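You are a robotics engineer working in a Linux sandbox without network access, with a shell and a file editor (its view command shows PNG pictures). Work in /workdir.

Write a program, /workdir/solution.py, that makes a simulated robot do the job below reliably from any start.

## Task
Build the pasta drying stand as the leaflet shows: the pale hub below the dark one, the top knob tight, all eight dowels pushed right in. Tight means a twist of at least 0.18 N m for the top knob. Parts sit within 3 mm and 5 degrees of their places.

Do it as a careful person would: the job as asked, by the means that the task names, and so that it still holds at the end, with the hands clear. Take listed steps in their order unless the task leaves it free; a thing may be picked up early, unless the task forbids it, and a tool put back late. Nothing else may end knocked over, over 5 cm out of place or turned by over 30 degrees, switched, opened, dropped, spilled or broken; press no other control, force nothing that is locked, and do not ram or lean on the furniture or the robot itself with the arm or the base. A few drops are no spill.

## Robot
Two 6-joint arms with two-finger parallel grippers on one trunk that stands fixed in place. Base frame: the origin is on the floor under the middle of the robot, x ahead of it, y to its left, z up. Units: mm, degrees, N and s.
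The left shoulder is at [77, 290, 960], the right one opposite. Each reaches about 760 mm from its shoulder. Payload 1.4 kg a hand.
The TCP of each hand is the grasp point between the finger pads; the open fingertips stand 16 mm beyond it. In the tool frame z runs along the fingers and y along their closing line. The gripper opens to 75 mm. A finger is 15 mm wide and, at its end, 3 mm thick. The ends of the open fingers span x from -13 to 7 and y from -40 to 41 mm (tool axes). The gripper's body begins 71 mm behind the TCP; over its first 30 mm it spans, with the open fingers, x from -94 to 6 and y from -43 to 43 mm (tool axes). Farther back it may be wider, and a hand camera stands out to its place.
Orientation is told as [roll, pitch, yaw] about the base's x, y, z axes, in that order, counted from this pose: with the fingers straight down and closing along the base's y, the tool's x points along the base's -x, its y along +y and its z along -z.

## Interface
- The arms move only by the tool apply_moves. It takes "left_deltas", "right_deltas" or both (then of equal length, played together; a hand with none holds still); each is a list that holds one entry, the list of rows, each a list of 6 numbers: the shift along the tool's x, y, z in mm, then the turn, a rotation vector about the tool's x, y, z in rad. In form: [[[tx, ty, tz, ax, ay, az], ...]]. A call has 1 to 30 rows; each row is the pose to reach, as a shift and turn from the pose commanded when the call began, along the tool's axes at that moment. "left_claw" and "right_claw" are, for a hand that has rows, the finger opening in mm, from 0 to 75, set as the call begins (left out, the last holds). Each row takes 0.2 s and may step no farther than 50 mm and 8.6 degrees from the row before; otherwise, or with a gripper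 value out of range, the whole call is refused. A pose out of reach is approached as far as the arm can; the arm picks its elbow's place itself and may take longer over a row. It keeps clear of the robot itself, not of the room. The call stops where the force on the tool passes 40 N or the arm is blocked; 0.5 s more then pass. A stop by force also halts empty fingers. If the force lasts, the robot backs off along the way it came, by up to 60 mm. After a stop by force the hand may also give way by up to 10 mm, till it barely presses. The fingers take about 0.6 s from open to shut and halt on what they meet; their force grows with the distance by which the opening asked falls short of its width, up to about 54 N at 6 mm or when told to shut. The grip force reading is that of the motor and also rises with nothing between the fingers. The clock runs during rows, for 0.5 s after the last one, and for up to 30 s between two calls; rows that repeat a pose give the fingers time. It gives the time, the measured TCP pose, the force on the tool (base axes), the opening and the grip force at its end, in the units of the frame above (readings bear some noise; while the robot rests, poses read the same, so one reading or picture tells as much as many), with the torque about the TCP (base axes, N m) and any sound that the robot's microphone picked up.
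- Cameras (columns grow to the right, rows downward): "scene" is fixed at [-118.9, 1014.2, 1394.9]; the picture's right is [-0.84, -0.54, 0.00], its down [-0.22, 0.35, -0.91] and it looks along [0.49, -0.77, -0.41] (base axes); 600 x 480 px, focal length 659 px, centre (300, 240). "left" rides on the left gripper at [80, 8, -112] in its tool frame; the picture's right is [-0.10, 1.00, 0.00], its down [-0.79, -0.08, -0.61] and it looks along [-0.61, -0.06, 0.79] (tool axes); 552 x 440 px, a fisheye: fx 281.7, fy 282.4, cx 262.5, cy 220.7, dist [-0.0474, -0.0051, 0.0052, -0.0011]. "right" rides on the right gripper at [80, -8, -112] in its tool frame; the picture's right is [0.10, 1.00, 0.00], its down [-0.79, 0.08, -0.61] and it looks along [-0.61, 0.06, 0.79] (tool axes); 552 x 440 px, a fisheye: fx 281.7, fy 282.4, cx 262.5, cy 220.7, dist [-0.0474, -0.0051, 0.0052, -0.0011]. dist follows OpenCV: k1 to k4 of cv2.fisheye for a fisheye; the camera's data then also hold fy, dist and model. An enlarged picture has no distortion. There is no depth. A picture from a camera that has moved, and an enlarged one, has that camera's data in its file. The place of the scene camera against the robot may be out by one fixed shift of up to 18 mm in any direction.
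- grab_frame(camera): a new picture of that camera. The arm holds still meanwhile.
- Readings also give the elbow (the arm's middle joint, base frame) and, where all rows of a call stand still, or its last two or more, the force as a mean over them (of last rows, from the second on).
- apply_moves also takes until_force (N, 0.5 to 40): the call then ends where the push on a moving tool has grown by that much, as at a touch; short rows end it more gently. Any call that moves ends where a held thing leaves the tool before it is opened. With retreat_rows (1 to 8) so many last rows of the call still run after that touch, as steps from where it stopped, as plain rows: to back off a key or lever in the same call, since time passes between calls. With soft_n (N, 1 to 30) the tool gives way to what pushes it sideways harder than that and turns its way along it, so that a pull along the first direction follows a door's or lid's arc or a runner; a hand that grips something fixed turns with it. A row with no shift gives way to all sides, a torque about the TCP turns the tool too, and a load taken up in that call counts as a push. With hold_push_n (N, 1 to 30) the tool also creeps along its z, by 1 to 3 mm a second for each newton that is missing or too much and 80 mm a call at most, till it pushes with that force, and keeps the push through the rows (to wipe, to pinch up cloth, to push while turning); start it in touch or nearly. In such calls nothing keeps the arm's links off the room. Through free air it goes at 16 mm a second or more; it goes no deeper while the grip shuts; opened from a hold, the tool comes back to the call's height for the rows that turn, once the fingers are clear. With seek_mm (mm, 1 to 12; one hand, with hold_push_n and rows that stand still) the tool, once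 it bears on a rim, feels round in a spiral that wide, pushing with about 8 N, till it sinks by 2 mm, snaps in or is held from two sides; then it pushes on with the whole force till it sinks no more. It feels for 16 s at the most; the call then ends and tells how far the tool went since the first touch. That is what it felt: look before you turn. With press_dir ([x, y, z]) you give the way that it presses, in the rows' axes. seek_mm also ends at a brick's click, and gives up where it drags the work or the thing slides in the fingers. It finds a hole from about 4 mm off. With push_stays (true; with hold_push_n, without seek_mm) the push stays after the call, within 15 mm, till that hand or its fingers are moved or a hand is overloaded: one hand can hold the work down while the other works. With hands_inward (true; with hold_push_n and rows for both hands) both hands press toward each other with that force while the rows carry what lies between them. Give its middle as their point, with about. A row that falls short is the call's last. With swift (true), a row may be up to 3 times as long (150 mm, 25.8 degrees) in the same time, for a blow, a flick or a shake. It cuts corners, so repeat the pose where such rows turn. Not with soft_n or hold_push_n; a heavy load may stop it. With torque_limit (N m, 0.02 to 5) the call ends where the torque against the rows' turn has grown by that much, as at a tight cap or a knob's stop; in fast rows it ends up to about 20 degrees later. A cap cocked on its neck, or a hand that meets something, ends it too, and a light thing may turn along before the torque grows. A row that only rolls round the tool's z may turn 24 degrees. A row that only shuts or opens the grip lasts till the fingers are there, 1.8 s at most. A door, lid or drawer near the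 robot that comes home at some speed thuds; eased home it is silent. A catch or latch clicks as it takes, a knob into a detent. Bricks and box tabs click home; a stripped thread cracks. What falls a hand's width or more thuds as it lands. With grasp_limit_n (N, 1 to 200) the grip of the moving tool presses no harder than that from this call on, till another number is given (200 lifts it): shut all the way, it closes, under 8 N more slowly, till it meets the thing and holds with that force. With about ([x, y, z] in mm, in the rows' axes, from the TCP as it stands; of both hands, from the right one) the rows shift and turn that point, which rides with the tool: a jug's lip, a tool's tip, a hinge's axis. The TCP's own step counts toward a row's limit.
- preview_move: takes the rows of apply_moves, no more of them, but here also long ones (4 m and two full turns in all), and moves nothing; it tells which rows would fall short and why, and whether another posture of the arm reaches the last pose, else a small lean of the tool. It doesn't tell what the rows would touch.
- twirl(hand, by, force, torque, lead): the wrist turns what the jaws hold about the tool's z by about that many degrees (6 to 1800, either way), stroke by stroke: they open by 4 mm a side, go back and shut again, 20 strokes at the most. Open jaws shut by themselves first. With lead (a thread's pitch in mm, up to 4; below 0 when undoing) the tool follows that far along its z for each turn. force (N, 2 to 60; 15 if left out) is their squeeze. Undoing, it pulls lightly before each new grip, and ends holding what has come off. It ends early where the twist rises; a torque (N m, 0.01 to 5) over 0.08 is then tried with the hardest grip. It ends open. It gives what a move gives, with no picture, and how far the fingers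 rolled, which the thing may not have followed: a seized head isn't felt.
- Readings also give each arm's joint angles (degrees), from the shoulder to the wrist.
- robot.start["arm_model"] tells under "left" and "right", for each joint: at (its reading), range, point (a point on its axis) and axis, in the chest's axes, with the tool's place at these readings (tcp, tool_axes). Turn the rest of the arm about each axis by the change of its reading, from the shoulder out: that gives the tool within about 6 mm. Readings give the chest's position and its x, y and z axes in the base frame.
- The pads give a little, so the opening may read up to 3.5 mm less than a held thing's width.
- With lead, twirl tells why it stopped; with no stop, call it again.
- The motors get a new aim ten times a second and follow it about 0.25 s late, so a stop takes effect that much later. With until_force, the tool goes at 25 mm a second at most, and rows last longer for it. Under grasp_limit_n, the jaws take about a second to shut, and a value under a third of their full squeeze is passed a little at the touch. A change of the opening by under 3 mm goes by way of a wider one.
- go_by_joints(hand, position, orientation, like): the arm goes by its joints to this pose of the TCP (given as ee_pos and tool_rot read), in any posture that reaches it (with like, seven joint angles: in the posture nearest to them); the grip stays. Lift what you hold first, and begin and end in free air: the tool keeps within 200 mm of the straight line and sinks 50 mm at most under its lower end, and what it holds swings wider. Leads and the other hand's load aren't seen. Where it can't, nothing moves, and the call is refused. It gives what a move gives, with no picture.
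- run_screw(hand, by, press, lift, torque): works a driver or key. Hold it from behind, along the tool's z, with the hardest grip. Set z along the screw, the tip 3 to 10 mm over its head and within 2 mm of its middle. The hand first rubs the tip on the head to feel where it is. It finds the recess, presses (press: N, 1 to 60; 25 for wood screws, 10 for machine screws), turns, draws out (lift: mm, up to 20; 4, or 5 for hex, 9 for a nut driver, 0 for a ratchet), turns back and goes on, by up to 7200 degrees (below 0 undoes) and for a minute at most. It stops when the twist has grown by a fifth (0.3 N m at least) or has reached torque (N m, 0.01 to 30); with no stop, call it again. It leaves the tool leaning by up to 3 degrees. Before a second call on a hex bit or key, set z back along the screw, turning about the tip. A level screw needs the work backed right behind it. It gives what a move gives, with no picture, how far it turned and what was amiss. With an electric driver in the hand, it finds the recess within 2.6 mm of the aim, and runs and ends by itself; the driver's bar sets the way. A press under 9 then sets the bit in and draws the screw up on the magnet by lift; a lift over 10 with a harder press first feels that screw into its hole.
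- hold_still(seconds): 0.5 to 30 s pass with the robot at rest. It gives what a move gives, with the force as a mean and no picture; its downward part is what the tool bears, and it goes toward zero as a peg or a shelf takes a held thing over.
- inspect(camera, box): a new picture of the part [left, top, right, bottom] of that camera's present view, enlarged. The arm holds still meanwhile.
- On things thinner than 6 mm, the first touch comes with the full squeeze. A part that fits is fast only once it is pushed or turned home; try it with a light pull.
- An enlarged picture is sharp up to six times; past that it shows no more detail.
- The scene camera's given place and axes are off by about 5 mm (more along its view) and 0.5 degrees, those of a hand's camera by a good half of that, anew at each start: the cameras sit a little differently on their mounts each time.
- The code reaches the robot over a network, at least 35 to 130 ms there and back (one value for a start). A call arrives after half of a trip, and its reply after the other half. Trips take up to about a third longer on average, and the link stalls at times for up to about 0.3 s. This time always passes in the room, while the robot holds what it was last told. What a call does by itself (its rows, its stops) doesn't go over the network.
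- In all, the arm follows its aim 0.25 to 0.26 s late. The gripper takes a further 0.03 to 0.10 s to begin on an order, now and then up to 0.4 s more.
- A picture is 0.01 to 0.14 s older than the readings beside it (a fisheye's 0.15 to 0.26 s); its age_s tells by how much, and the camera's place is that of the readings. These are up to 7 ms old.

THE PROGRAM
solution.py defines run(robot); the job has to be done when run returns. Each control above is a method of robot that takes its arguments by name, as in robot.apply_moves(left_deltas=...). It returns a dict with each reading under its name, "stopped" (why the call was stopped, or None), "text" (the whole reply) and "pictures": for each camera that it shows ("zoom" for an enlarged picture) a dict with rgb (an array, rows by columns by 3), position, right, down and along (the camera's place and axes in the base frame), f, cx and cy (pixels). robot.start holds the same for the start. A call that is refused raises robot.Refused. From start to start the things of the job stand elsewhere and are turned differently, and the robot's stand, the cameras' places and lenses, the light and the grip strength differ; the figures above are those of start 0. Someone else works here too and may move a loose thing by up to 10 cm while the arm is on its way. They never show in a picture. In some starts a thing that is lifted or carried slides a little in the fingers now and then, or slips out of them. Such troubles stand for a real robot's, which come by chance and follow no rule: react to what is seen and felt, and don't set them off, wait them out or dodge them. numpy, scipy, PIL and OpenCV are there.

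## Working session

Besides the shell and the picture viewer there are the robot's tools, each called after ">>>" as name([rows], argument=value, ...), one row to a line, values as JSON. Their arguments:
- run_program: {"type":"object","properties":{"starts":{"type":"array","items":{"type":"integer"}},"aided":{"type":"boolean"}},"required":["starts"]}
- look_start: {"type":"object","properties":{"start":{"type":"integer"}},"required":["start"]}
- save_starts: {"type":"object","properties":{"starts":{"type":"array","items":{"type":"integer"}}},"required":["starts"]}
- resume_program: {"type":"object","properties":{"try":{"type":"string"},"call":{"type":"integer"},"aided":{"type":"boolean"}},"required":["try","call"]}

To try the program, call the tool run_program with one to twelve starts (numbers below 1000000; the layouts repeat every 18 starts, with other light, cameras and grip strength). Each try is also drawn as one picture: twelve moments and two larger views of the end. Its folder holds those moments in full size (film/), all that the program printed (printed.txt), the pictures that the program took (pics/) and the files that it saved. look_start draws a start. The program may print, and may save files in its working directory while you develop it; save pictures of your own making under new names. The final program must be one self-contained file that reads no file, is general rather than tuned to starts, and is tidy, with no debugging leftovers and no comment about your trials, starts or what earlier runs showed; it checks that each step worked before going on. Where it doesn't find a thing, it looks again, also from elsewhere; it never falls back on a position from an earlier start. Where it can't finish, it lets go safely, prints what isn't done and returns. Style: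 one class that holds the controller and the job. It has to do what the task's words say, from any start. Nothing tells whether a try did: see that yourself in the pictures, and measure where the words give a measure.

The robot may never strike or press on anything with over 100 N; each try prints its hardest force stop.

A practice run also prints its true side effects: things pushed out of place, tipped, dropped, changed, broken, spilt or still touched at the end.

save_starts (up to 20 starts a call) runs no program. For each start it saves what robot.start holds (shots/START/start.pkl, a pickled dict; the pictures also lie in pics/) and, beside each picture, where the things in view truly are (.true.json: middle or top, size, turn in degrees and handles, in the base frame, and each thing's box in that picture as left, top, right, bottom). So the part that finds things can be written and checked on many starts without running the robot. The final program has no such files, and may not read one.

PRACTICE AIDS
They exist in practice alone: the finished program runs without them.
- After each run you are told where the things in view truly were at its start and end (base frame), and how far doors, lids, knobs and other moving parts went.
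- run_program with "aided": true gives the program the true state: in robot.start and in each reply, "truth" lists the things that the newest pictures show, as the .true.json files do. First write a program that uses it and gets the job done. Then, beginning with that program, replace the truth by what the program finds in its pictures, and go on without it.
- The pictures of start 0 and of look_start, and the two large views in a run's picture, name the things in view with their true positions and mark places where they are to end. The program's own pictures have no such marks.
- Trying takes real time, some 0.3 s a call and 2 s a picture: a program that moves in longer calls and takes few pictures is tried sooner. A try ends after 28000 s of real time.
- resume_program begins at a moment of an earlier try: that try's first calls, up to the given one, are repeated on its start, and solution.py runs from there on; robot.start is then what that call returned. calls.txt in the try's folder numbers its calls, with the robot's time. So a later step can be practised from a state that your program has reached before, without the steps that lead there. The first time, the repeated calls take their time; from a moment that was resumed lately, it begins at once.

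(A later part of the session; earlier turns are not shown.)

```bash
cd /workdir; cat src/d_sense.py src/e_move.py
```

```text
from c_vision import *


# ---------------------------------------------------------------- the job

# How each kind of part lies on the table: colour, pose, heights at which its footprint is solid, its symmetry about
# the vertical and the turns that its footprint leaves open.
LYING = {
    "foot": ("wood", shift(z=15), (2, 14), 180, (0, 180)),
    "cross": ("wood", shift(z=15), (16, 28), 180, (0,)),
    "post": ("wood", shift(-125, 0, 13) @ rot("y", 90), (8, 19), 360, (0,)),
    "pale": ("wood", shift(z=14), (2, 26), 1, range(0, 90, 15)),
    "dark": ("dark", shift(z=14), (2, 26), 1, range(0, 90, 15)),
    "spacer": ("green", shift(z=20), (2, 38), 1, range(0, 90, 15)),
    "disc": ("white", shift(z=5), (2, 8), 1, range(0, 90, 15)),
    "knob": ("red", EYE, (18, 28), 1, (0,)),
    "block": ("wood", shift(z=15), (2, 28), 90, (0,)),
    "dowel": ("wood", shift(z=17) @ rot("y", 90), (17,), 180, (0,)),
}
ROD_IN_BLOCK = shift(z=63)


class GiveUp(Exception):
    """A step cannot be finished."""


class Senses:
    def __init__(self, robot):
        self.robot, self.belief, self.things, self.fixtures = robot, Belief(), [], [Body("trunk")]
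        self.left, self.right = self.arms = Arm("left"), Arm("right")
        for arm in self.arms:
            self.belief.enlist(arm, arm.first_doubt())
            self.belief.enlist(arm.camera, spread(2.5, 0.4))
        self.moved = False
        self.read(robot.start)
        for arm in self.arms:
            arm.camera.local = inv(arm.reading) @ camera_pose(robot.start["pictures"][arm.name])

    # ------------------------------------------------------------ seeing

    def read(self, reply):
        self.reply = reply
        for arm in self.arms:
            turn = Rotation.from_euler("xyz", reply[arm.name + "_tool_rot"], degrees=True).as_matrix()
            reading = pose(turn, reply[arm.name + "_ee_pos"]) @ DOWN
            joints, told = inverse(arm.name, reading), np.delete(reply[arm.name + "_joint angles"], 2)
            self.belief.follow(arm, reading, joints if np.abs(joints - told).max() < 1 else told)
            arm.width = reply[arm.name + "_gripper_width"]
            for finger, side in zip(arm.fingers, (1, -1)):
                finger.local = shift(y=side * arm.width / 2)
        return reply

    def other(self, arm):
        return self.right if arm is self.left else self.left

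    def named(self, name):
        return [thing for thing in self.things if thing.name == name]

    def blockers(self):
        return self.things + self.left.parts + self.right.parts

    def steady(self):
        """Lets the arms come to rest, since a picture is older than the readings."""
        if self.moved:
            self.moved = False
            self.read(self.robot.hold_still(seconds=0.5))

    def wide_view(self, arm):
        self.steady()
        picture = self.robot.grab_frame(camera=arm.name)["pictures"][arm.name]
        arm.lens = View(picture, arm.camera)
        gains = arm.lens.white_balance()
        if gains is not None and not arm.balanced:
            arm.gains, arm.balanced = gains / gains[1], True
        return View(picture, arm.camera, arm.gains * (1.0 if gains is None else gains[1]))

    def close_view(self, arm, points, margin=12):
        """An enlarged picture round some points, or None if they are out of sight."""
        self.steady()
        seen = carry(inv(arm.camera.world), points)
        pixels = arm.lens.project(seen)
        pixels = pixels[arm.lens.contains(pixels) & (seen[:, 2] > 10)]
        if not len(pixels):
            return None
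        half = np.clip(np.ptp(pixels, axis=0).max() / 2 + margin, 40, 170)
        middle = np.clip((pixels.min(0) + pixels.max(0)) / 2, half, arm.lens.size - half)
        box = np.r_[middle - half, middle + half].astype(int).tolist()
        picture = self.robot.inspect(camera=arm.name, box=box)["pictures"]["zoom"]
        return View(picture, arm.camera, arm.gains)

    @staticmethod
    def extent(*bodies):
        return np.vstack([carry(body.world, corners) for body in bodies for corners in body.shape.corners])

    def track(self, views, bodies):
        """Fits bodies to the views, leaving out what is not where it should be. Gives the bodies met and missed."""
        for view in views:
            self.belief.unsettle(view.camera.parent, 0.03)
        blockers, saved, self.sightings = self.blockers(), self.belief.save(), []
        shown = [(v, b) for v in views for b in bodies if (v.edges(b, blockers, 100)[4] == 0).sum() > 8]
        pairs = shown
        while pairs:
            self.belief.align(pairs, blockers)
            self.sightings = self.belief.fit(pairs, blockers, (5, 3.5, 2.2, 1.4, 1))
            marks = {(s.view, s.body): min(s.share(), s.weakest() + 0.1) for s in self.sightings}
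            worst = min(marks.values(), default=0)
            pairs = [pair for pair, mark in marks.items() if mark > min(worst + 0.2, 0.45)]
            if worst > 0.45:
                break
            self.belief.load(saved)
        met = {body for _, body in pairs}
        return met, {body for _, body in shown} - met

    def sideways_doubt(self, body, arm):
        middle = carry(inv(arm.camera.world), self.extent(body).mean(0))
        return self.belief.doubt(body, arm.camera, inv(body.world) @ arm.camera.world @ shift(*middle))[:2].max()

    def lacking(self, name):
        return len(self.named(name)) < (8 if name == "dowel" else 1)

    def discover(self, arm, view, names, zoom=True):
        """Searches a view for parts that are not known yet."""
        for name in names:
            colour, rest, heights, symmetry, _ = LYING[name]
            while self.lacking(name):
                taken = sum((footprint(thing.shape, thing.world) for thing in self.things if thing.parent is None),
                            np.zeros((len(MAP_X), len(MAP_Y)), np.float32))
                skip = cv2.dilate(taken, np.ones((5, 5))) > 0
                places = view.spot(SHAPES[name], colour, rest, heights, range(0, symmetry, 5), skip)
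                if not any(self.identify(arm, view, name, place, zoom) for place in places):
                    break

    def identify(self, arm, view, name, place, zoom):
        """Tries which part, turned which way, best explains the picture at a place, and adds it if one does."""
        corners = self.extent(Body(name, place), *([Body("rod", place @ ROD_IN_BLOCK)] if name == "block" else []))
        covered = np.any([part.shape.hides(carry(inv(part.world), corners), carry(inv(part.world) @ arm.camera.world, [0, 0, 0]), 3)
                          for part in arm.parts], 0)
        if not view.contains(view.pixels(corners), 5).all() or covered.mean() > 0.1:
            return False
        if view.on_table(Body(name, place), arm.parts) < 0.2:
            return False
        if name in ("pale", "block", "dark"):
            top = view.sample(view.pixels(carry(place, np.c_[polygon(19, 12), np.full(12, 14)]))[:, None])
            if (np.median(top[..., 1]) < 72) != (name == "dark"):
                return False
        if zoom:
            view = self.close_view(arm, corners)
        saved, results = self.belief.save(), []
        for rival in ("foot", "cross") if name in ("foot", "cross") else (name,):
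            _, rest, _, _, turns = LYING[rival]
            for turn in turns:
                body = self.belief.enlist(Body(rival, place @ inv(rest) @ rot("z", turn) @ rest), np.zeros(6))
                self.loosen_on_table(body, 30, 10)
                group = [body] + ([self.belief.enlist(Body("rod", ROD_IN_BLOCK, body), spread(0.5, 1.5))]
                                  if name == "block" else [])
                blockers = self.blockers() + group
                seen = self.belief.fit([(view, b) for b in group], blockers, (9, 7, 5, 3, 2, 1.3))
                if len(seen) == len(group):
                    alone = view.on_table(body, blockers) > (0.6 if name == "dowel" else 0.35)
                    good = alone and seen[0].weakest() > 0.5 and min(s.share() for s in seen) > 0.65
                    results.append((seen[0].share() + 0.5 * seen[0].share(2), good, group, self.belief.save(), seen))
                self.belief.load(saved)
        if not results:
            return False
        mark, good, group, fitted, self.sightings = max(results, key=lambda result: result[0])
        self.note("identify", name, place[:2, 3].round(), group[0].name, good, round(mark, 2), view)
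        if not good or not self.lacking(group[0].name):
            return False
        self.belief.load(fitted)
        self.things += group
        return True

    def review(self, looks):
        """Goes through the looks again with fresh doubts, and forgets the things that most of them deny."""
        now, votes = self.reply, dict.fromkeys(self.things, 0)
        self.belief.cov[:] = 0
        for arm in self.arms:
            self.belief.cov[arm.slot, arm.slot] = np.diag(Arm.DOUBT ** 2)
            self.belief.loosen(arm.camera, spread(2.5, 0.4))
        for thing in self.things:
            if thing.parent:
                self.belief.loosen(thing, spread(0.5, 1.5))
            else:
                self.loosen_on_table(thing, 25, 5)
        for reply, arm, view, bodies in looks:
            self.read(reply)
            for thing in self.track([view], bodies or self.things):
                votes[thing] = votes.get(thing, 0) + 1
            for thing in self.missed:
                votes[thing] = votes.get(thing, 0) - 1
        self.things = [thing for thing in self.things if votes[thing.chain()[-1]] > 0]
        self.read(now)

    def loosen_on_table(self, thing, mm, degrees):
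        middle = shift(*self.extent(thing).mean(0))
        self.belief.loosen(thing, spread((mm, mm, 0.6 if thing.name == "dowel" else 0.1), (0.1, 0.1, degrees)),
                           inv(thing.world) @ middle)

    def note(self, *words):
        pass
from d_sense import *

FRICTION = np.array([0.27, 1.05, 0.35, 0.4, 0.5, 0.38])
SCATTER = np.array([0.1, 0.22, 0.22, 0.12, 0.12, 0.1])
SAG = np.array([0, 0.15, 0.1, 0, 0, 0])
STIFFNESS = np.array([80.0, 80.0, 80.0, 10.0, 10.0, 10.0])
WEIGHTS = {"foot": 2.0, "cross": 2.0, "post": 0.9, "pale": 0.4, "dark": 0.4}
LEVERS = np.array([8.0, 8.0, 7.0, 4.5, 3.5, 2.0])
LINK_BALLS = {1: [[0, 0, z, 50] for z in (200, 264)],
              2: [[x, 0, 60, 46] for x in (50, 115, 180, 245)],
              3: [[40, 0, 30, 46], [74, 0, 45, 42]]}
UP = np.array([0.0, 0.0, 1.0])


class Blocked(Exception):
    """A move met something or has no free way."""


class Motion(Senses):

    # ------------------------------------------------------------ room

    def load(self, arm):
        """Balls, in the tool's axes, that fill what rides in a hand."""
        return [np.c_[carry(inv(arm.world) @ thing.world, thing.shape.balls[:, :3]), thing.shape.balls[:, 3]]
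                for thing in self.things if arm in thing.chain()]

    def balls(self, arm, q, width, load=()):
        """Centres and radii of balls that fill an arm at each of the joint angles q."""
        hand = np.vstack([SHAPES["finger+"].balls + [0, width / 2, 0, 0], SHAPES["finger-"].balls - [0, width / 2, 0, 0],
                          SHAPES["palm"].balls + [0, 0, 0, 3], *load])
        frames = links(arm.name, q)
        groups = [(arm.true_pose(q), hand)] + [(frames[i], np.array(balls)) for i, balls in LINK_BALLS.items()]
        return (np.concatenate([carry(frame, balls[:, :3]) for frame, balls in groups], -2),
                np.concatenate([balls[:, 3] for _, balls in groups]))

    def clearance(self, arm, q, width, load=(), ignore=(), floor=TABLE):
        """How far (up to 40 mm) an arm keeps from the table, the things and the other arm at each of q."""
        centres, radii = self.balls(arm, q, width, load)
        gaps = np.minimum(centres[..., 2] - np.where(radii < 8, floor, TABLE) - radii, 40.0)
        radii = np.broadcast_to(radii, gaps.shape)
        low, high = centres - radii[..., None] - 40, centres + radii[..., None] + 40
        for thing in self.things + self.fixtures:
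            if thing not in ignore and arm not in thing.chain():
                corners = self.extent(thing)
                near = ((high > corners.min(0)) & (low < corners.max(0))).all(-1)
                if near.any():
                    distance = thing.shape.distance(carry(inv(thing.world), centres[near]))
                    gaps[near] = np.minimum(gaps[near], distance - radii[near])
        other = self.other(arm)
        if other not in ignore:
            points, sizes = self.balls(other, other.joints, other.width)
            near = ((high > points.min(0) - 55) & (low < points.max(0) + 55)).all(-1)
            distance = (cdist(centres[near], points) - sizes).min(-1, initial=99.0)
            gaps[near] = np.minimum(gaps[near], distance - radii[near] - 6)
        return gaps.min(-1)

    def route(self, arm, goal, margin):
        """Joint angles from the present ones to the goal between which the arm and its load pass freely."""
        start, load, random = arm.joints, self.load(arm), np.random.default_rng(0)
        ends = self.clearance(arm, np.array([start, goal]), arm.width, load)

        def free(a, b):
            q = np.linspace(a, b, int(np.abs(b - a) @ LEVERS / 12) + 2)
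            gone = np.linalg.norm((q[:, None] - [start, goal]) * LEVERS, axis=-1)
            return (self.clearance(arm, q, arm.width, load) >= np.minimum((ends - 1.5 + 0.15 * gone).min(1), margin)).all()

        if free(start, goal):
            return np.array([start, goal])
        around = np.array([start, goal, (start + goal) / 2, arm.rest])[random.integers(4, size=500)]
        raised = shift(*random.normal([0, 0, 60], 60, (500, 3)).T) @ forward(arm.name, around)
        up, back = grid((0, 40, 90), (0, 40, 90))
        backed = shift(z=up[1:]) @ forward(arm.name, np.array([[start], [goal]])) @ shift(z=-back[1:])
        vias = np.vstack([inverse(arm.name, np.vstack([*backed, raised[:250]])), arm.rest,
                          around[250:] + random.normal(0, 1, (250, 6)) * 130 / LEVERS])
        vias = vias[leeway(vias) > 2]
        nodes = np.vstack([start, goal, vias[self.clearance(arm, vias, arm.width, load) > margin + 3]])
        cost, passed = cdist(nodes * LEVERS, nodes * LEVERS) + 120, set()
        for _ in range(600):
            total, before = dijkstra(cost, indices=1, return_predecessors=True)
            if np.isinf(total[0]):
                break
            path = [0]
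            while path[-1] != 1:
                path.append(before[path[-1]])
            for a, b in set(itertools.pairwise(path)) - passed:
                if not free(nodes[a], nodes[b]):
                    cost[a, b] = cost[b, a] = np.inf
                    break
                passed.add((a, b))
            else:
                return nodes[path]
        return None

    # ------------------------------------------------------------ moving

    def aims(self, arm, q, force=np.zeros(3), at=np.zeros(3)):
        """What to command so that the soft joints stand at q, bear their load and push with a force at a tool point."""
        frames = links(arm.name, q)
        axes, origins = joint_axes(arm.name, frames), np.stack([f[..., :3, 3] for f in frames[:6]], -2)
        pushes = [(at, force)]
        if arm.held:
            pushes.append((carry(arm.held.local, arm.held.shape.balls[:, :3].mean(0)), WEIGHTS.get(arm.held.name, 0.15) * UP))
        torque = sum(dot(np.cross(carry(frames[-1], point)[..., None, :] - origins, push[..., None, :]), axes)
                     for point, push in pushes)
        return q - SAG + np.degrees(torque / 1000 / STIFFNESS)

    def play(self, arm, aims, claw=None, **options):
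        """Sends the motors through joint angles, a row for each."""
        aims = np.clip(np.vstack([arm.command, aims]), JOINT_LOW + 0.3, JOINT_HIGH - 0.3)
        mm, degrees = apart(forward(arm.name, aims[:-1]), forward(arm.name, aims[1:]))
        splits = np.maximum(mm / 47, degrees / 8.2).astype(int) + 1
        aims = np.vstack([np.linspace(a, b, n + 1)[1:] for a, b, n in zip(aims, aims[1:], splits)])
        if claw is not None:
            options[arm.name + "_claw"] = float(claw)
        for rows in np.array_split(aims, (len(aims) + 29) // 30):
            deltas = twist(inv(forward(arm.name, arm.command)) @ forward(arm.name, rows))
            reply = self.read(self.robot.apply_moves(**{arm.name + "_deltas": [deltas.tolist()]}, **options))
            arm.command, self.moved = arm.joints if reply["stopped"] else rows[-1], True
            self.note("play", arm, len(rows), options)
            if reply["stopped"] or "out of reach" in reply["text"]:
                arm.in_step = False
                raise Blocked(reply["stopped"] or "out of reach")

    def fall_in_step(self, arm):
        """Makes the commanded pose known again."""
        if not arm.in_step:
            q = np.clip(self.aims(arm, arm.joints), JOINT_LOW + 1.5, JOINT_HIGH - 1.5)
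            aim = forward(arm.name, q)
            turn = Rotation.from_matrix((aim @ DOWN)[:3, :3]).as_euler("xyz", degrees=True)
            self.read(self.robot.go_by_joints(hand=arm.name, position=aim[:3, 3].tolist(), orientation=turn.tolist()))
            arm.command, arm.in_step = q, True

    @staticmethod
    def paced(arm, q, pace):
        """Joint angles along a fine path, with steps up to `pace` mm and a gentle start and end."""
        poses = forward(arm.name, q)
        mm, degrees = apart(poses[:-1], poses[1:])
        gone = np.r_[0, np.cumsum(np.max([mm, 5.5 * degrees, 4 * np.abs(np.diff(q, axis=0)).max(1)], 0) + 1e-6)]
        for count in itertools.count(1):
            steps = np.minimum(np.minimum(np.arange(1, count + 1), np.arange(count, 0, -1)) * 12.0, pace)
            if steps.sum() >= gone[-1]:
                at = np.cumsum(steps) / steps.sum() * gone[-1]
                return np.transpose([np.interp(at, gone, joint) for joint in q.T])

    def reach(self, arm, tools):
        q = arm.joints_for(tools)
        if (leeway(q) < 0.3).any():
            raise Blocked("out of reach")
        return q

    def travel(self, arm, goal, claw=None):
        """Takes an arm through free air to joint angles."""
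        self.fall_in_step(arm)
        for margin, pace in ((22, 42), (11, 24)):
            if np.isfinite(goal).all() and (route := self.route(arm, goal, margin)) is not None:
                path = [self.paced(arm, np.linspace(a, b, 40), pace) for a, b in itertools.pairwise(route)]
                return self.play(arm, self.aims(arm, np.vstack(path)), claw)
        raise Blocked("no free way")

    def follow(self, arm, tools, pace=20, force=np.zeros(3), **options):
        """Takes the tool along a fine path, the motors leading by what friction takes."""
        q = self.paced(arm, self.reach(arm, tools), pace)
        lead = np.clip(np.diff(np.vstack([arm.joints, q]), axis=0) / 0.15, -1, 1) * FRICTION * 0.9
        aims = self.aims(arm, q, force)
        self.play(arm, np.vstack([aims + lead, aims[-1] + lead[-1] / 2]), **options)

    def slide(self, arm, tool, pace=20, **options):
        self.follow(arm, between(arm.world, tool, np.linspace(0, 1, 21)), pace, **options)

    def withdraw(self, arm, distance=40.0):
        """Takes an open hand off what it held, by the way that leaves it most room."""
        up, tilt, back = grid((0, 0.5, 1), (0, -10, 10), (1, 0.6, 0))
        goals = shift(z=up * distance) @ arm.world @ rot("y", tilt) @ shift(z=-back * distance)
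        q = arm.joints_for(between(arm.world, goals[:, None], np.linspace(0.2, 1, 5)))
        reached = np.flatnonzero((leeway(q) > 0.5).all(1))
        if len(reached):
            gaps = np.minimum(self.clearance(arm, q[reached], arm.width), [4, 6, 8, 12, 16])
            merit = gaps.sum(1) + 3 * gaps.min(1) - (up + np.abs(tilt) / 10 - back)[reached]
            self.slide(arm, goals[reached[merit.argmax()]], 25)

    def settle(self, arm, tool, at=EYE, within=1.0, rounds=3):
        """Brings a frame on the tool to where it is at a pose close by, with the joints that are worth moving."""
        for _ in range(rounds):
            off = twist(inv(arm.world @ at) @ tool @ at) / spread(1, 0.6)
            if np.linalg.norm(off) < within:
                return
            slopes = adjoint(inv(at)) @ joint_slopes(arm.name, arm.joints) / spread(1, 0.6)[:, None]
            chosen = np.transpose(grid(*[(0, 1)] * 6))[:, None] * slopes
            steps = np.linalg.pinv(chosen) @ off
            step = steps[(np.square(steps @ slopes.T - off).sum(1) + np.square(chosen * SCATTER).sum((1, 2))).argmin()]
            way, goal = np.sign(step.round(3)), arm.joints + step
            if not way.any():
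                return
            lead = (way > 0).astype(int), np.arange(6)
            self.play(arm, self.aims(arm, goal) + way * FRICTION * arm.drag[lead] * np.array([[1], [1], [0]]))
            arm.drag[lead] = np.clip(arm.drag[lead] + 0.6 * way * (goal - arm.joints) / FRICTION, 0.2, 1.8)

    def press(self, arm, tools, forces, at, shake=1.4):
        """Leads the tool through poses while it pushes with forces at a tool point, shaking its joints free."""
        aims = self.aims(arm, self.reach(arm, tools), forces, at)
        beat = np.r_[0.6, (-1.0) ** np.arange(1, len(aims) - 1), 0][:, None]
        self.play(arm, aims + shake * beat * FRICTION * [1, 1, -1, -1, 1, 1])

    def relax(self, arm):
        """Takes all push off an arm where it stands."""
        self.play(arm, np.linspace(arm.command, self.aims(arm, arm.joints), 3)[1:])

    def grip(self, arm, width, force=200):
        self.play(arm, [arm.command], width, grasp_limit_n=force)
```

```bash
cd /workdir; cat src/f_plan.py src/g_fit.py dev/lab.py
```

```text
from e_move import *

# How each kind of part is gripped: its width, the height (over what it lies on) and the depth along the fingers of the
# middle of the pinch, and the places along it, headings and tilts to choose from, with the best place and tilt.
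ROUND, SQUARE, LENGTHWISE = range(0, 360, 15), range(0, 360, 45), (0, 180)
BAR_PLACES = [side * place for side in (1, -1) for place in (36, 48, 62, 80, 100, 118)]
GRIPS = {
    "foot": (44, 16, 5, BAR_PLACES, LENGTHWISE, range(-15, 46, 15), 36, 0),
    "cross": (44, 16, 5, BAR_PLACES, LENGTHWISE, range(-15, 46, 15), 36, 0),
    "post": (26, 14, 5, range(-70, 31, 10), LENGTHWISE, range(-30, 1, 5), 60, -15),
    "rod": (16, 128, 4, (0,), ROUND, range(0, 76, 15), 0, 15),
    "pale": (56, 15, 6, (0,), SQUARE, range(15, 46, 5), 0, 35),
    "dark": (56, 15, 6, (0,), SQUARE, range(15, 46, 5), 0, 30),
    "spacer": (31.5, 20, 4, (0,), ROUND, range(15, 46, 5), 0, 30),
    "disc": (46, 7.5, 13, (0,), ROUND, range(15, 46, 5), 0, 30),
    "knob": (34, 23, 6, (0,), ROUND, range(15, 46, 5), 0, 30),
    "dowel": (10, 17, 7, range(-30, 31, 10), LENGTHWISE, range(10, 46, 5), 0, 35),
}
HOVER = 45.0


def quarter_turns(phase=0):
    return rot("z", phase + 90.0 * np.arange(4))


# Where each part goes: the part that takes it, its possible poses there, and how far it slides in.
SEATS = {
    "cross": ("foot", rot("z", np.array([90.0, 270.0])), 30.0),
    "post": ("foot", shift(z=15) @ quarter_turns(), 28.5),
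    "rod": ("foot", shift(105, 0, 63) @ rot("z", np.arange(0.0, 360, 15)), 22.0),
    "pale": ("post", shift(z=174) @ quarter_turns(), 105.0),
    "spacer": ("post", shift(z=208) @ quarter_turns(), 77.0),
    "dark": ("post", shift(z=242) @ quarter_turns(), 37.0),
    "disc": ("post", shift(z=261) @ quarter_turns(), 9.0),
    "knob": ("post", shift(z=266) @ rot("z", np.arange(0.0, 360, 15)), 13.5),
}


class Planner(Motion):

    # ------------------------------------------------------------ choosing grips and poses

    @staticmethod
    def grips(name):
        """Tool poses in a part's axes, and how little each is liked."""
        _, height, depth, places, headings, tilts, best_place, best_tilt = GRIPS[name]
        place, heading, tilt = grid(places, headings, tilts)
        rest = LYING["block"][1] @ ROD_IN_BLOCK if name == "rod" else LYING[name][1]
        tools = inv(rest) @ shift(place, 0, height) @ pointing(heading, tilt) @ shift(z=-depth)
        return tools, np.abs(np.abs(place) - best_place) / 30 + np.abs(tilt - best_tilt) / 20

    def rate(self, arm, tools, width, ignore, least=1.0):
        """A cost for each row of tool poses; infinite if one of them is out of reach or touches something."""
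        q = arm.joints_for(tools)
        room, cost = leeway(q).min(-1), np.full(tools.shape[:-3], np.inf)
        ok = room > 2.5
        if ok.any():
            gap = self.clearance(arm, q[ok], width, ignore=ignore, floor=TABLE - 8).min(-1)
            cost[ok] = np.where(gap > least, 6 / room[ok] + 4 / np.maximum(gap, 0.5), np.inf)
        return cost

    def transfers(self, arm, thing, seats, ways):
        """The best grip and seat for taking a thing to one of its seats, along the shifts `ways`, with their cost."""
        width, ignore = GRIPS[thing.name][0], (thing, self.other(arm))
        grips, cost = self.grips(thing.name)
        picks = shift(z=np.array([0, 20, HOVER])) @ (thing.world @ grips)[:, None]
        cost = cost + self.rate(arm, picks, min(width + 20, 75), ignore)
        grips, cost = grips[np.isfinite(cost)], cost[np.isfinite(cost)]
        if not len(grips) or not len(seats):
            return np.inf, None, None
        places = ways @ (seats @ grips[:, None])[:, :, None]
        cost = cost[:, None] + self.rate(arm, places, width + 10, ignore)
        i, j = np.unravel_index(cost.argmin(), cost.shape)
        return cost[i, j], grips[i], j

    def lookouts(self, arm, points, shun=None):
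        """Joint angles, best first, from which an arm sees points well, if possible not along the direction `shun`."""
        target = points.mean(0)
        yaw, tilt, roll, side, back = grid(range(-135, 136, 15), range(0, 91, 15), (-30, 0, 30), (0, 30), (110, 150, 210))
        tools = shift(*target) @ pointing(yaw, tilt, roll) @ shift(-side - 15, 0, -back)
        q = inverse(arm.name, tools)
        q = q[leeway(q) > 6]
        q = q[self.clearance(arm, q, 75) > 30]
        eyes = carry(arm.true_pose(q), arm.camera.local[:3, 3])
        cost = np.linalg.norm(eyes - target, axis=1) / 100 + np.abs(q - arm.joints) @ LEVERS / 1500
        cost += np.abs(angle(eyes - target, UP) - 55) / 30
        if shun is not None:
            cost += 3 * np.abs(unit(eyes - target) @ unit(shun))
        for body in self.blockers():
            if arm not in body.chain() and len(eyes):
                back = inv(body.world)
                for point in carry(back, points):
                    cost += 4 / len(points) * body.shape.hides(carry(back, eyes), point)
        return q[np.argsort(cost)]
from f_plan import *


class Mating:
    """A held part on its way into its seat on a host.

    Places are told in the frame of the mouth, where the part enters: z leads out of it."""

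    def __init__(self, arm, thing, host, seat, mouth, depth):
        self.arm, self.thing, self.host, self.seat, self.mouth, self.depth = arm, thing, host, seat, mouth, depth
        self.tip = inv(seat) @ shift(*(-depth * mouth[:3, 2])) @ mouth

    @property
    def frame(self):
        return self.host.world @ self.mouth

    def tools(self, states):
        """Tool poses that put the part's tip at states: shifts in mm and turns in degrees."""
        return self.frame @ untwist(states * spread(1, 1)) @ inv(self.thing.local @ self.tip)

    def state(self):
        return twist(inv(self.frame) @ self.thing.world @ self.tip) / spread(1, 1)

    def surroundings(self, radius, heights):
        return carry(self.frame, np.vstack([np.c_[polygon(radius, 4), np.full(4, z)] for z in heights]))


def placed(side=(0, 0), height=0.0, lean=(0, 0), turn=0.0):
    """The state of a part that leans by some degrees toward x and y."""
    return np.array([*side, height, -lean[1], lean[0], turn], float)


# The drags by which a part finds its seat: the height at which it rests, how far short of the seat it starts, the way
# it is dragged and how it leans. The side that hangs low dips into the opening and stops the drag at the right place.
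DRAGS = {
    "cross": [(0, (6, 7), (1, 0), (3, 0)), (-15, (0, 7), (0, 1), (0, -2.5))],
    "post": [(0, (3.5, 3.5), (1, 1), (5.5, 5.5))],
    "rod": [(0, (1.6, 1.6), (0.7, 0.7), (8, 8))],
    **dict.fromkeys(("pale", "spacer", "dark", "disc"), [(0, (2.8, 2.8), (1, 1), (-5.5, -5.5))]),
}
WOBBLE = 20.0  # how far the loose post's top may go along with what is dragged over it


class Fitter(Planner):

    def push(self, m, start, *stages, shake=0.9):
        """Leads a mating from a start (state, force) through stages (rows, state, force)."""
        keys = np.array([np.r_[state, force] for *_, state, force in (start, *stages)])
        times = np.cumsum([0] + [rows for rows, *_ in stages])
        rows = np.transpose([np.interp(np.arange(1, times[-1] + 1), times, key) for key in keys.T])
        self.press(m.arm, m.tools(rows[:, :6]), rows[:, 6:] @ m.frame[:3, :3].T, (m.thing.local @ m.tip)[:3, 3], shake)
        self.note("felt", m.state())
        return m.state()

    def drag(self, m, level, side, way, lean, force=2.5):
        """Sets the leaning part down beside its seat and drags it until it is caught, then rights it."""
        aim, down = placed(side, level - 1.5, lean), -force * UP
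        state = landed = self.push(m, (placed(side, m.state()[2], lean), 0 * UP), (4, aim, 0 * UP), (3, aim, down), (3, aim, down))
        sunk = min(landed[2], level) - 2.5
        play = WOBBLE if m.host.name == "post" else 0.0
        while state[2] > sunk and state[:2] @ way < (2 + play) * way @ way and (aim - state)[:2] @ unit(way) < 9:
            state = self.push(m, (aim, down), (4, (aim := aim + placed(3 * way)), down), (1, aim, down))
        self.note("dragged")
        along = np.r_[0.8 * unit(way) * (state[2] > sunk), 0]
        upright, firm = placed(state[:2] * (not play or state[2] > sunk), state[2] - 2), along + 1.8 * down
        state = self.push(m, (placed(state[:2], state[2], lean), down + along), (8, upright, firm), (1, upright, firm))
        if state[2] > sunk - 2:
            twisted = [(rows, upright + placed(turn=turn), firm) for rows, turn in ((3, 2.5), (6, -2.5), (3, 0))]
            self.push(m, (upright, firm), *twisted)

    def sink(self, m, end):
        """Leads an entered part along its way in until it has come to a height."""
        state, down = m.state(), -2.5 * UP
        for _ in range(4):
            if state[2] < end + 5:
                break
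            goal = placed(height=end + 3)
            state = self.push(m, (placed(height=state[2]), down), (int((state[2] - end) / 7) + 3, goal, down), (2, goal, down))

    def drag_ways(self, m):
        """The ways to mirror a part's drags that the arm can follow, the easiest first."""
        ways = np.array([[1, 1], [1, -1], [-1, 1], [-1, -1]])
        states = np.array([[placed(-way * short, level, way * lean) for level, short, _, lean in DRAGS[m.thing.name]]
                           for way in ways])
        q = m.arm.joints_for(m.tools(states))
        room = np.nan_to_num(np.minimum(leeway(q), 12), nan=-99).min(1)
        q, ways, room = q[room > 2], ways[room > 2], room[room > 2]
        gap = self.clearance(m.arm, q, m.arm.width).min(1) if len(q) else 0
        return ways[np.argsort(-room - np.minimum(gap, 10), kind="stable")]
from harness import *
from g_fit import *
BLIND=False
class Lab(Logged,Fitter):
    def setup(s,k):
        for b in truth(k):
            if b.name=='rod': continue
            s.things.append(s.belief.enlist(b,np.zeros(6))); s.loosen_on_table(b,0.7,0.7)
            if b.name=='block': s.things.append(s.belief.enlist(Body('rod',ROD_IN_BLOCK,b),spread(.5,1.5)))
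        for i,(x,y,z,yaw,tilt) in enumerate(((290,380,1000,8,5),(420,150,1050,-10,22),(300,330,1000,-15,5))):
            for arm in s.arms:
                s.travel(arm,inverse(arm.name,shift(x,-SIDE[arm.name]*y,z)@pointing(-SIDE[arm.name]*yaw,tilt)))
                v=s.wide_view(arm)
                if i==0: zv=s.close_view(arm,s.extent(*arm.fingers)[:16]); s.belief.fit([(zv,f) for f in arm.fingers],arm.parts,(5,4,3,2,1.3,1))
                s.tr([v],s.things)
                if arm is s.right: s.discover(arm,v,['knob'])
    def one(s,n): return s.named(n)[0]
    def tr(s,views,bodies):
        before={v:(v.camera.parent.world,s.belief.doubt(v.camera.parent)) for v in views}
        met,missed=s.track(views,bodies); s.snap(views)
        s.note('wide' if views[0].dist is not None else 'look',' '.join('%s:%s%.0f'%(g.view.camera.parent.name[0],g.body.name[:3],100*g.share()) for g in s.sightings),'MISSED' if missed else '',*[b.name for b in missed],
            *[twist(inv(w)@v.camera.parent.world)[:3].round(1) for v,(w,d) in before.items()]); return met
    def look(s,arms,points,bodies):
        for a in arms:
            if max(s.sideways_doubt(b,a) for b in bodies)>2: s.tr([s.wide_view(a)],s.things)
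        return s.tr([v for a in arms if (v:=s.close_view(a,points))],bodies)
    def pick(s,arm,thing,grip):
        width=GRIPS[thing.name][0]
        s.travel(arm,arm.joints_for(shift(z=HOVER)@thing.world@grip),min(width+24,75))
        s.loosen_on_table(thing,1,2) if thing.parent is None else None
        s.look([arm],s.extent(thing),[thing]+arm.fingers)
        s.slide(arm,shift(z=8)@thing.world@grip); s.settle(arm,shift(z=8)@thing.world@grip,within=2.5,rounds=1)
        s.look([arm],s.extent(thing),[thing]+arm.fingers)
        s.settle(arm,thing.world@grip,within=1.3); s.note('pick error',twist(inv(thing.world@grip)@arm.world)/spread(1,1))
        s.grip(arm,0)
        s.belief.hang(thing,arm); s.belief.loosen(thing,spread(1.5,2)); arm.held=thing
        s.slide(arm,shift(z=HOVER)@arm.world)
        s.look([arm],s.extent(thing),[thing]+arm.fingers)
        s.note('held error',twist(inv(grip)@inv(thing.local))/spread(1,1),s.belief.doubt(thing,arm),s.reply[arm.name+'_gripper_force'])
    def present(s,name):
        thing=s.one(name); pn,seats,depth=SEATS[name]; parent=s.one(pn)
        low=35 if name=='pale' else 0
        ways=shift(z=np.array([low,depth,depth+35]))
        cost,arm,grip,j=min(((c[0],a,*c[1:]) for a in s.arms for c in [s.transfers(a,thing,parent.world@seats,ways)]),key=lambda c:c[0])
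        s.note('plan',name,arm.name,cost); seat=seats[j]
        for a in s.arms:
            if a is not arm: s.travel(a,a.rest)
        s.pick(arm,thing,grip)
        mouth=dict(cross=shift(z=15),post=shift(z=15),rod=shift(105,0,15)).get(name,shift(z=265))
        s.m=m=Mating(arm,thing,parent,seat,mouth,depth)
        s.travel(arm,arm.joints_for(m.tools(placed(height=32))))
        pts=m.surroundings(35 if name=='cross' else 20,(2,12))
        helper=s.other(arm)
        s.travel(helper,s.lookouts(helper,pts,arm.camera.world[:3,3]-pts.mean(0))[0],75)
        s.see(False); s.checkpoint(name)
    def see(s,touched=True,mm=2):
        m=s.m
        if touched:
            s.belief.loosen(m.thing,spread(.7,1.5)); s.loosen_on_table(s.one('foot'),mm,mm/2)
            if m.host.name=='post': s.belief.loosen(m.host,spread(.1,(.9,.9,.5)))
        s.look(s.arms,m.surroundings(50 if m.thing.name=='cross' else 35,(-25,50)),[m.thing]+[b for b in s.things if s.one('foot') in b.chain() and b is not m.thing])
        e=m.state(); s.note('SEEN',e,s.belief.doubt(m.thing,m.host,m.tip).round(1),'foot',s.one('foot').world[:2,3].round(1)); return e
    def enter(s,signs=(1,1)):
        m=s.m; signs=np.array(signs)
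        for i,(level,short,way,lean) in enumerate(DRAGS[m.thing.name]):
            side,way,lean=-signs*short,signs*way,signs*lean
            if i==0:
                if m.host.name=='post': s.slide(m.arm,m.tools(placed(height=19))); s.settle(m.arm,m.tools(placed(height=18)),m.thing.local@m.tip,1.5,2); s.see(False); s.slide(m.arm,m.tools(placed(height=8)),5)
                s.slide(m.arm,m.tools(placed(side,7,lean)),10); s.see(False); s.settle(m.arm,m.tools(placed(side,4,lean)),m.thing.local@m.tip,1.5,2); s.note('hover',m.state())
            else:
                side=np.where(short,side,m.state()[:2])
            s.drag(m,level,side,way,lean); ok=s.see(mm=4)[2]<level-3; s.note('DRAG',ok)
            if not ok: return False
        return True
    def home(s,force=8,low=0):
        m=s.m; end=placed(height=low-m.depth)
        if m.host.name=='post': s.belief.reset(m.host,m.host.parent,s.upright(m.host),spread(.2,.8))
        s.sink(m,end[2])
        if not low: s.push(m,(end,-2.5*UP),(3,end,-force*UP),(2,end,-force*UP),(3,end,0*UP))
    def upright(s,b): return shift(z=15)@rot('z',np.degrees(np.arctan2(b.local[1,0],b.local[0,0])))
    def release(s,lift=60):
        m=s.m; arm=m.arm; thing=m.thing; s.relax(arm)
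        arm.held=None; s.play(arm,[s.aims(arm,arm.joints)]*2,min(GRIPS[thing.name][0]+16,75))
        s.belief.reset(thing,m.host,m.seat,spread(.2,.4))
        s.withdraw(arm)
        s.see(); s.checkpoint(thing.name+'_done')
    def insert(s):
        m=s.m
        for signs in (list(s.drag_ways(m))*3)[:3]:
            if s.enter(signs): break
            s.relax(m.arm); s.slide(m.arm,shift(z=12-m.state()[2])@m.arm.world,8); s.see()
        else: raise GiveUp('not in')
        low=35 if m.thing.name=='pale' else 0
        s.home(low=low)
        if s.see()[2]>low-m.depth+(12 if low else 4) and not BLIND: raise GiveUp('not home')
        s.release()
```

```bash
cd /workdir; cat solution.py; echo ------; cat dev/harness.py dev/smoke.py dev/blind.py dev/util.py dev/lg.sh
```

```text
import sys; sys.path.insert(0,'/workdir/dev')
from lab import *
def torque(s,arm):
    tau=STIFFNESS*np.radians(arm.command-s.aims(arm,arm.joints)); ax=joint_axes(arm.name,links(arm.name,arm.joints))
    J=joint_slopes(arm.name,arm.joints)*(180/np.pi)*np.r_[[1e-3]*3,[1]*3][:,None]
    w=np.linalg.solve(J.T,tau); R=arm.world[:3,:3]
    return (R@w[:3]).round(1),(R@w[3:]).round(2),tau.round(2)
def run(robot):
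    J,_=resume(robot,'027_start3/ck_turned.pkl'); s=J; m=s.m
    knob,post=s.one('knob'),s.one('post'); arm=s.right; L=s.left
    s.relax(arm); arm.held=None; s.play(arm,[s.aims(arm,arm.joints)]*2,50); grip=inv(knob.local); s.belief.hang(knob,post)
    bars=[s.one('foot'),s.one('cross')]; local=s.grips('foot')[0]; tools=np.vstack([b.world@local for b in bars])
    cost=s.rate(L,tools[:,None]@shift(z=np.array([0,-20,-45])),68,bars,8); i=cost.argmin(); s.note('hold',tools[i][:3,2:].T,cost[i])
    s.travel(L,L.joints_for(tools[i]@shift(z=-45)),68); s.tr([s.wide_view(L)],s.things)
    tool=np.vstack([b.world@local for b in bars])[i]
    s.slide(L,tool); s.settle(L,tool,within=2,rounds=2); s.grip(L,0); s.checkpoint('held')
    p=post.world[:3,3]; mid=np.degrees(np.arctan2(p[1]+300,p[0]-60))
    def arc(a,b,dz=0): return shift(*knob.world[:3,3]+[0,0,dz])@rot('z',np.linspace(a,b,20)+mid)@shift(z=23)@pointing(0,44)@shift(z=-6)
    now=np.degrees(np.arctan2(arm.world[1,2],arm.world[0,2]))-mid
    for k in range(30):
        s.follow(arm,arc(now,40),40,claw=50); s.grip(arm,0,12)
        s.follow(arm,arc(40,-40),40); now=-40
        T=torque(s,arm); s.note('stroke',k,T[2],s.reply['right_wrist_torque'],s.reply['left_wrist_torque'],s.reply['right_gripper_force'])
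        tz=abs(s.reply['right_wrist_torque'][2]); s.relax(arm); s.grip(arm,50)
        if k%4==0 or tz>.2:
            s.belief.loosen(knob,spread((.1,.1,1),(.2,.2,0.01))); s.see(); s.checkpoint('s%d'%k); s.note('truth',[(t['centre'],t['yaw']) for t in s.robot.last.get('truth',[]) if t['name'] in ('top knob','dark hub')])
        if tz>.25: break
------
import sys,os,re,pickle,time,traceback
os.environ['OMP_NUM_THREADS']=os.environ['OPENBLAS_NUM_THREADS']='1'
sys.path[:0]=['/workdir/src','/workdir/dev']
from util import *
RECORD=True
def replies(path):
    f=open(path,'rb'); L=[]
    while True:
        try: L.append(pickle.load(f))
        except EOFError: return L
class Counting:
    """counts calls, like calls.txt"""
    def __init__(s,robot,n=0): s.__dict__.update(r=robot,n=n,start=robot.start,Refused=robot.Refused,last=None)
    def __getattr__(s,k):
        f=getattr(s.r,k)
        def g(*a,**kw):
            s.n+=1; s.last=f(*a,**kw)
            if RECORD: pickle.dump((s.n,k,kw,s.last),open('replies.pkl','ab'))
            return s.last
        return g
def start_no(): return int(re.search(r'start(\d+)',os.getcwd()).group(1))
class Logged:
    def note(s,kind,*w):
        if kind=='play':
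            arm,n,o=w; r=s.reply; o={k:v for k,v in o.items() if 'deltas' not in k}
            w=(arm.name[0],n,o or '','F',np.round(r[arm.name+'_wrist_force'],0),'w',arm.width,'at',arm.world[:3,3].round(1),(r['stopped'] or '').replace('; the commanded pose is now the measured one','')[8:])
            extra=[l for l in r['text'].replace(r['stopped'] or '@','').split('\n') if not re.match(r'\s*(t:|left_|right_|chest|truth|(left|right) joints allow)',l) and l.strip()]
            if extra: w+=('|',' '.join(extra)[:400])
        if kind=='identify': s.snap([w[-1]],'id'); w=w[:-1]
        with open('log.txt','a') as f: print(s.robot.n,'%.1f'%s.reply['t'],kind,*w,file=f)
    def __getstate__(s): return {k:v for k,v in vars(s).items() if k!='robot'}
    def checkpoint(s,name,**more):
        s.sightings=[]
        pickle.dump((s,s.robot.n,more),open(f'ck_{name}.pkl','wb')); s.note('CHECKPOINT',name)
    def snap(s,views,tag=''):
        if views:
            ims=[draw(v,s.sightings) for v in views]
            cv2.imwrite('z%03d%s.jpg'%(s.robot.n,tag),np.hstack([cv2.resize(i,(i.shape[1]*560//i.shape[0],560)) for i in ims]))
def resume(robot,path):
    J,n,more=pickle.load(open('/workdir/runs/'+path,'rb')); J.robot=Counting(robot,n)
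    for a in J.arms: vars(a).setdefault('drag',np.ones((2,6)))
    vars(J).setdefault('moved',False)
    return J,more
class Stop(Exception): pass
class Replay:
    """feeds recorded replies back, whatever is asked; raises Stop after call `last`"""
    Refused=type('Refused',(Exception,),{})
    def __init__(s,run,last=10**9,skip=0):
        global RECORD; RECORD=False
        s.L=[x for x in replies(f'/workdir/runs/{run}/replies.pkl') if skip<x[0]<=last]; s.start=None
        d='/tmp/start'+run.split('start')[1]; os.makedirs(d,exist_ok=True); os.chdir(d); os.system('rm -f *')
        if os.path.exists(f'/workdir/runs/{run}/start.pkl'): s.start=pickle.load(open(f'/workdir/runs/{run}/start.pkl','rb'))
    def __getattr__(s,k):
        def g(**kw):
            if not s.L: raise Stop
            n,kk,_,r=s.L.pop(0); assert kk==k,(n,kk,k); return r
        return g
class Hybrid:
    """replays recorded calls skip+1..last of a run, then goes on with the robot"""
    def __init__(s,robot,run,skip,last):
        s.__dict__.update(r=robot,start=robot.start,Refused=robot.Refused,L=[x for x in replies(f'/workdir/runs/{run}/replies.pkl') if skip<x[0]<=last])
    def __getattr__(s,k):
        def g(**kw):
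            if not s.L: return getattr(s.r,k)(**kw)
            n,kk,old,r=s.L.pop(0); assert kk==k,(n,kk,k)
            for key in old:
                if 'deltas' in key: assert np.abs(np.array(old[key])[0,-1]-np.array(kw[key])[0,-1]).max()<0.05,(n,'differs')
            return r
        return g
from blind import *
import lab,runpy,harness
k=int(sys.argv[1]); os.makedirs(f'/tmp/start{k}',exist_ok=True); os.chdir(f'/tmp/start{k}'); os.system('rm -f *')
lab.Lab.track=lambda s,v,b:(setattr(s,'sightings',[]),(set(b),set()))[1]
lab.Belief.fit=lambda *a:[]
lab.Lab.discover=lambda *a:None
lab.Lab.snap=lambda *a:None
lab.BLIND=True; R=Blind(k); old=lab.resume
def resume(robot,path):
    J,m=old(robot,path)
    for a in J.arms: R.T[a.name]=forward(a.name,a.command); R.r[a.name+'_gripper_width']=a.width
    return J,m
lab.resume=resume
runpy.run_path('/workdir/solution.py')['run'](R); os.system('tail -1 log.txt')
from harness import *
import harness
harness.RECORD=False
class Blind:
    """kinematic stand-in: no physics, grey pictures"""
    Refused=type('Refused',(Exception,),{})
    def __init__(s,k):
        s.start=pickle.load(open(f'/workdir/shots/{k}/start.pkl','rb')); s.r=dict(s.start,text='',stopped=None); s.t=0
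        s.T={h:pose(Rotation.from_euler('xyz',s.r[h+'_tool_rot'],degrees=True).as_matrix(),s.r[h+'_ee_pos'])@DOWN for h in SIDE}; s.hook=None
    def reply(s,stopped=None):
        r=dict(s.r,t=s.t,stopped=stopped)
        for h,T in s.T.items():
            q=inverse(h,T); assert leeway(q)>-0.5,(h,q); q=q+[0,.15,.1,0,0,0]; T=forward(h,q)
            r[h+'_ee_pos']=T[:3,3]; r[h+'_tool_rot']=Rotation.from_matrix((T@DOWN)[:3,:3]).as_euler('xyz',degrees=True); r[h+'_joint angles']=np.insert(q,2,0); r[h+'_mean force']=[0,0,0]
        return r
    def apply_moves(s,**o):
        n=0
        for h in SIDE:
            if h+'_claw' in o: assert 0<=o[h+'_claw']<=75; s.r[h+'_gripper_width']=o[h+'_claw']
            if h+'_deltas' in o:
                P=untwist(np.array(o[h+'_deltas'][0])); n=len(P); assert 1<=n<=30
                mm,deg=apart(np.concatenate([EYE[None],P[:-1]]),P); assert mm.max()<=50 and deg.max()<=8.6,(mm.max(),deg.max())
                s.T[h]=s.T[h]@P[-1]
        s.t+=n*.2+.6
        return s.reply(s.hook(s,o) if s.hook else None)
    def go_by_joints(s,hand,position,orientation):
        s.T[hand]=pose(Rotation.from_euler('xyz',orientation,degrees=True).as_matrix(),position)@DOWN; s.t+=1; return s.reply()
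    def hold_still(s,seconds): s.t+=seconds; return s.reply()
    def grab_frame(s,camera): return dict(s.reply(),pictures={camera:s.start['pictures'][camera]})
    def inspect(s,camera,box): return dict(s.reply(),pictures={'zoom':s.start['pictures'][camera]})
import sys,json,pickle,time
sys.path.insert(0,'/workdir/src')
from c_vision import *
cv2.setNumThreads(1)
np.set_printoptions(precision=2,suppress=True,linewidth=200)
NAMES={'drilled foot bar':'foot','cross bar':'cross','post':'post','lifting rod':'rod','pale hub':'pale','dark hub':'dark','spacer':'spacer','cover disc':'disc','dowel':'dowel'}
def truth(s):
    T={}
    for c in ['scene','left','right']:
        for t in json.load(open(f'/workdir/shots/{s%18}/pics/000_{c}.true.json'))['things']:
            T[(t['name'],tuple(t['centre']))]=t
    B=[]
    for t in T.values():
        n=NAMES.get(t['name'])
        if n is None: continue
        m=shift(*t['centre'])@rot('z',t['yaw'])
        if n=='post': m=m@rot('z',90)@rot('y',90)@shift(z=-125.5)
        if n=='dowel': m=m@rot('z',90)@rot('y',90)
        B.append(Body(n,m))
        if n=='rod': B.append(Body('block',m@shift(z=-63)))
    return B
def draw(view,sightings,k=1):
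    im=cv2.resize(np.ascontiguousarray(view.picture['rgb'][:,:,::-1]),None,fx=k,fy=k,interpolation=cv2.INTER_CUBIC)
    for s in sightings:
        if s.view is view:
            for p,g in zip(view.project(s.edges[0]),s.met()): cv2.circle(im,tuple((((p+.5)*k-.5)*16).astype(int)),10,(0,255,0) if g else (255,0,255),-1,cv2.LINE_AA,4)
    return im
def compare(things,s):
    T=truth(s); out=[]
    for b in things:
        c=[t for t in T if t.name==b.name]
        if not c: continue
        t=min(c,key=lambda t:apart(t.world,b.world)[0])
        ax=2 if b.name in('post','dowel') else 0
        yaw=lambda m:np.degrees(np.arctan2(m[1,ax],m[0,ax]))
        sym=dict(foot=360,cross=180,post=360,dowel=180).get(b.name,90)
        out.append('%s(%.0f,%.0f|%.0f)'%(b.name[:3],*(b.world-t.world)[:2,3],(yaw(b.world)-yaw(t.world)+sym/2)%sym-sym/2))
    return ' '.join(out)
#!/bin/bash
# lg.sh run [from-call [to-call]]
grep -v "play . 3  F" /workdir/runs/$1/log.txt | awk -v a=${2:-0} -v b=${3:-99999} '$1>=a && $1<=b' | sed "s/  */ /g; s/'press_dir': \[[^]]*\]//; s/'grasp_limit_n': 200, //; s/\[ /[/g; s/ \]/]/g" | cut -c1-${W:-230}
```

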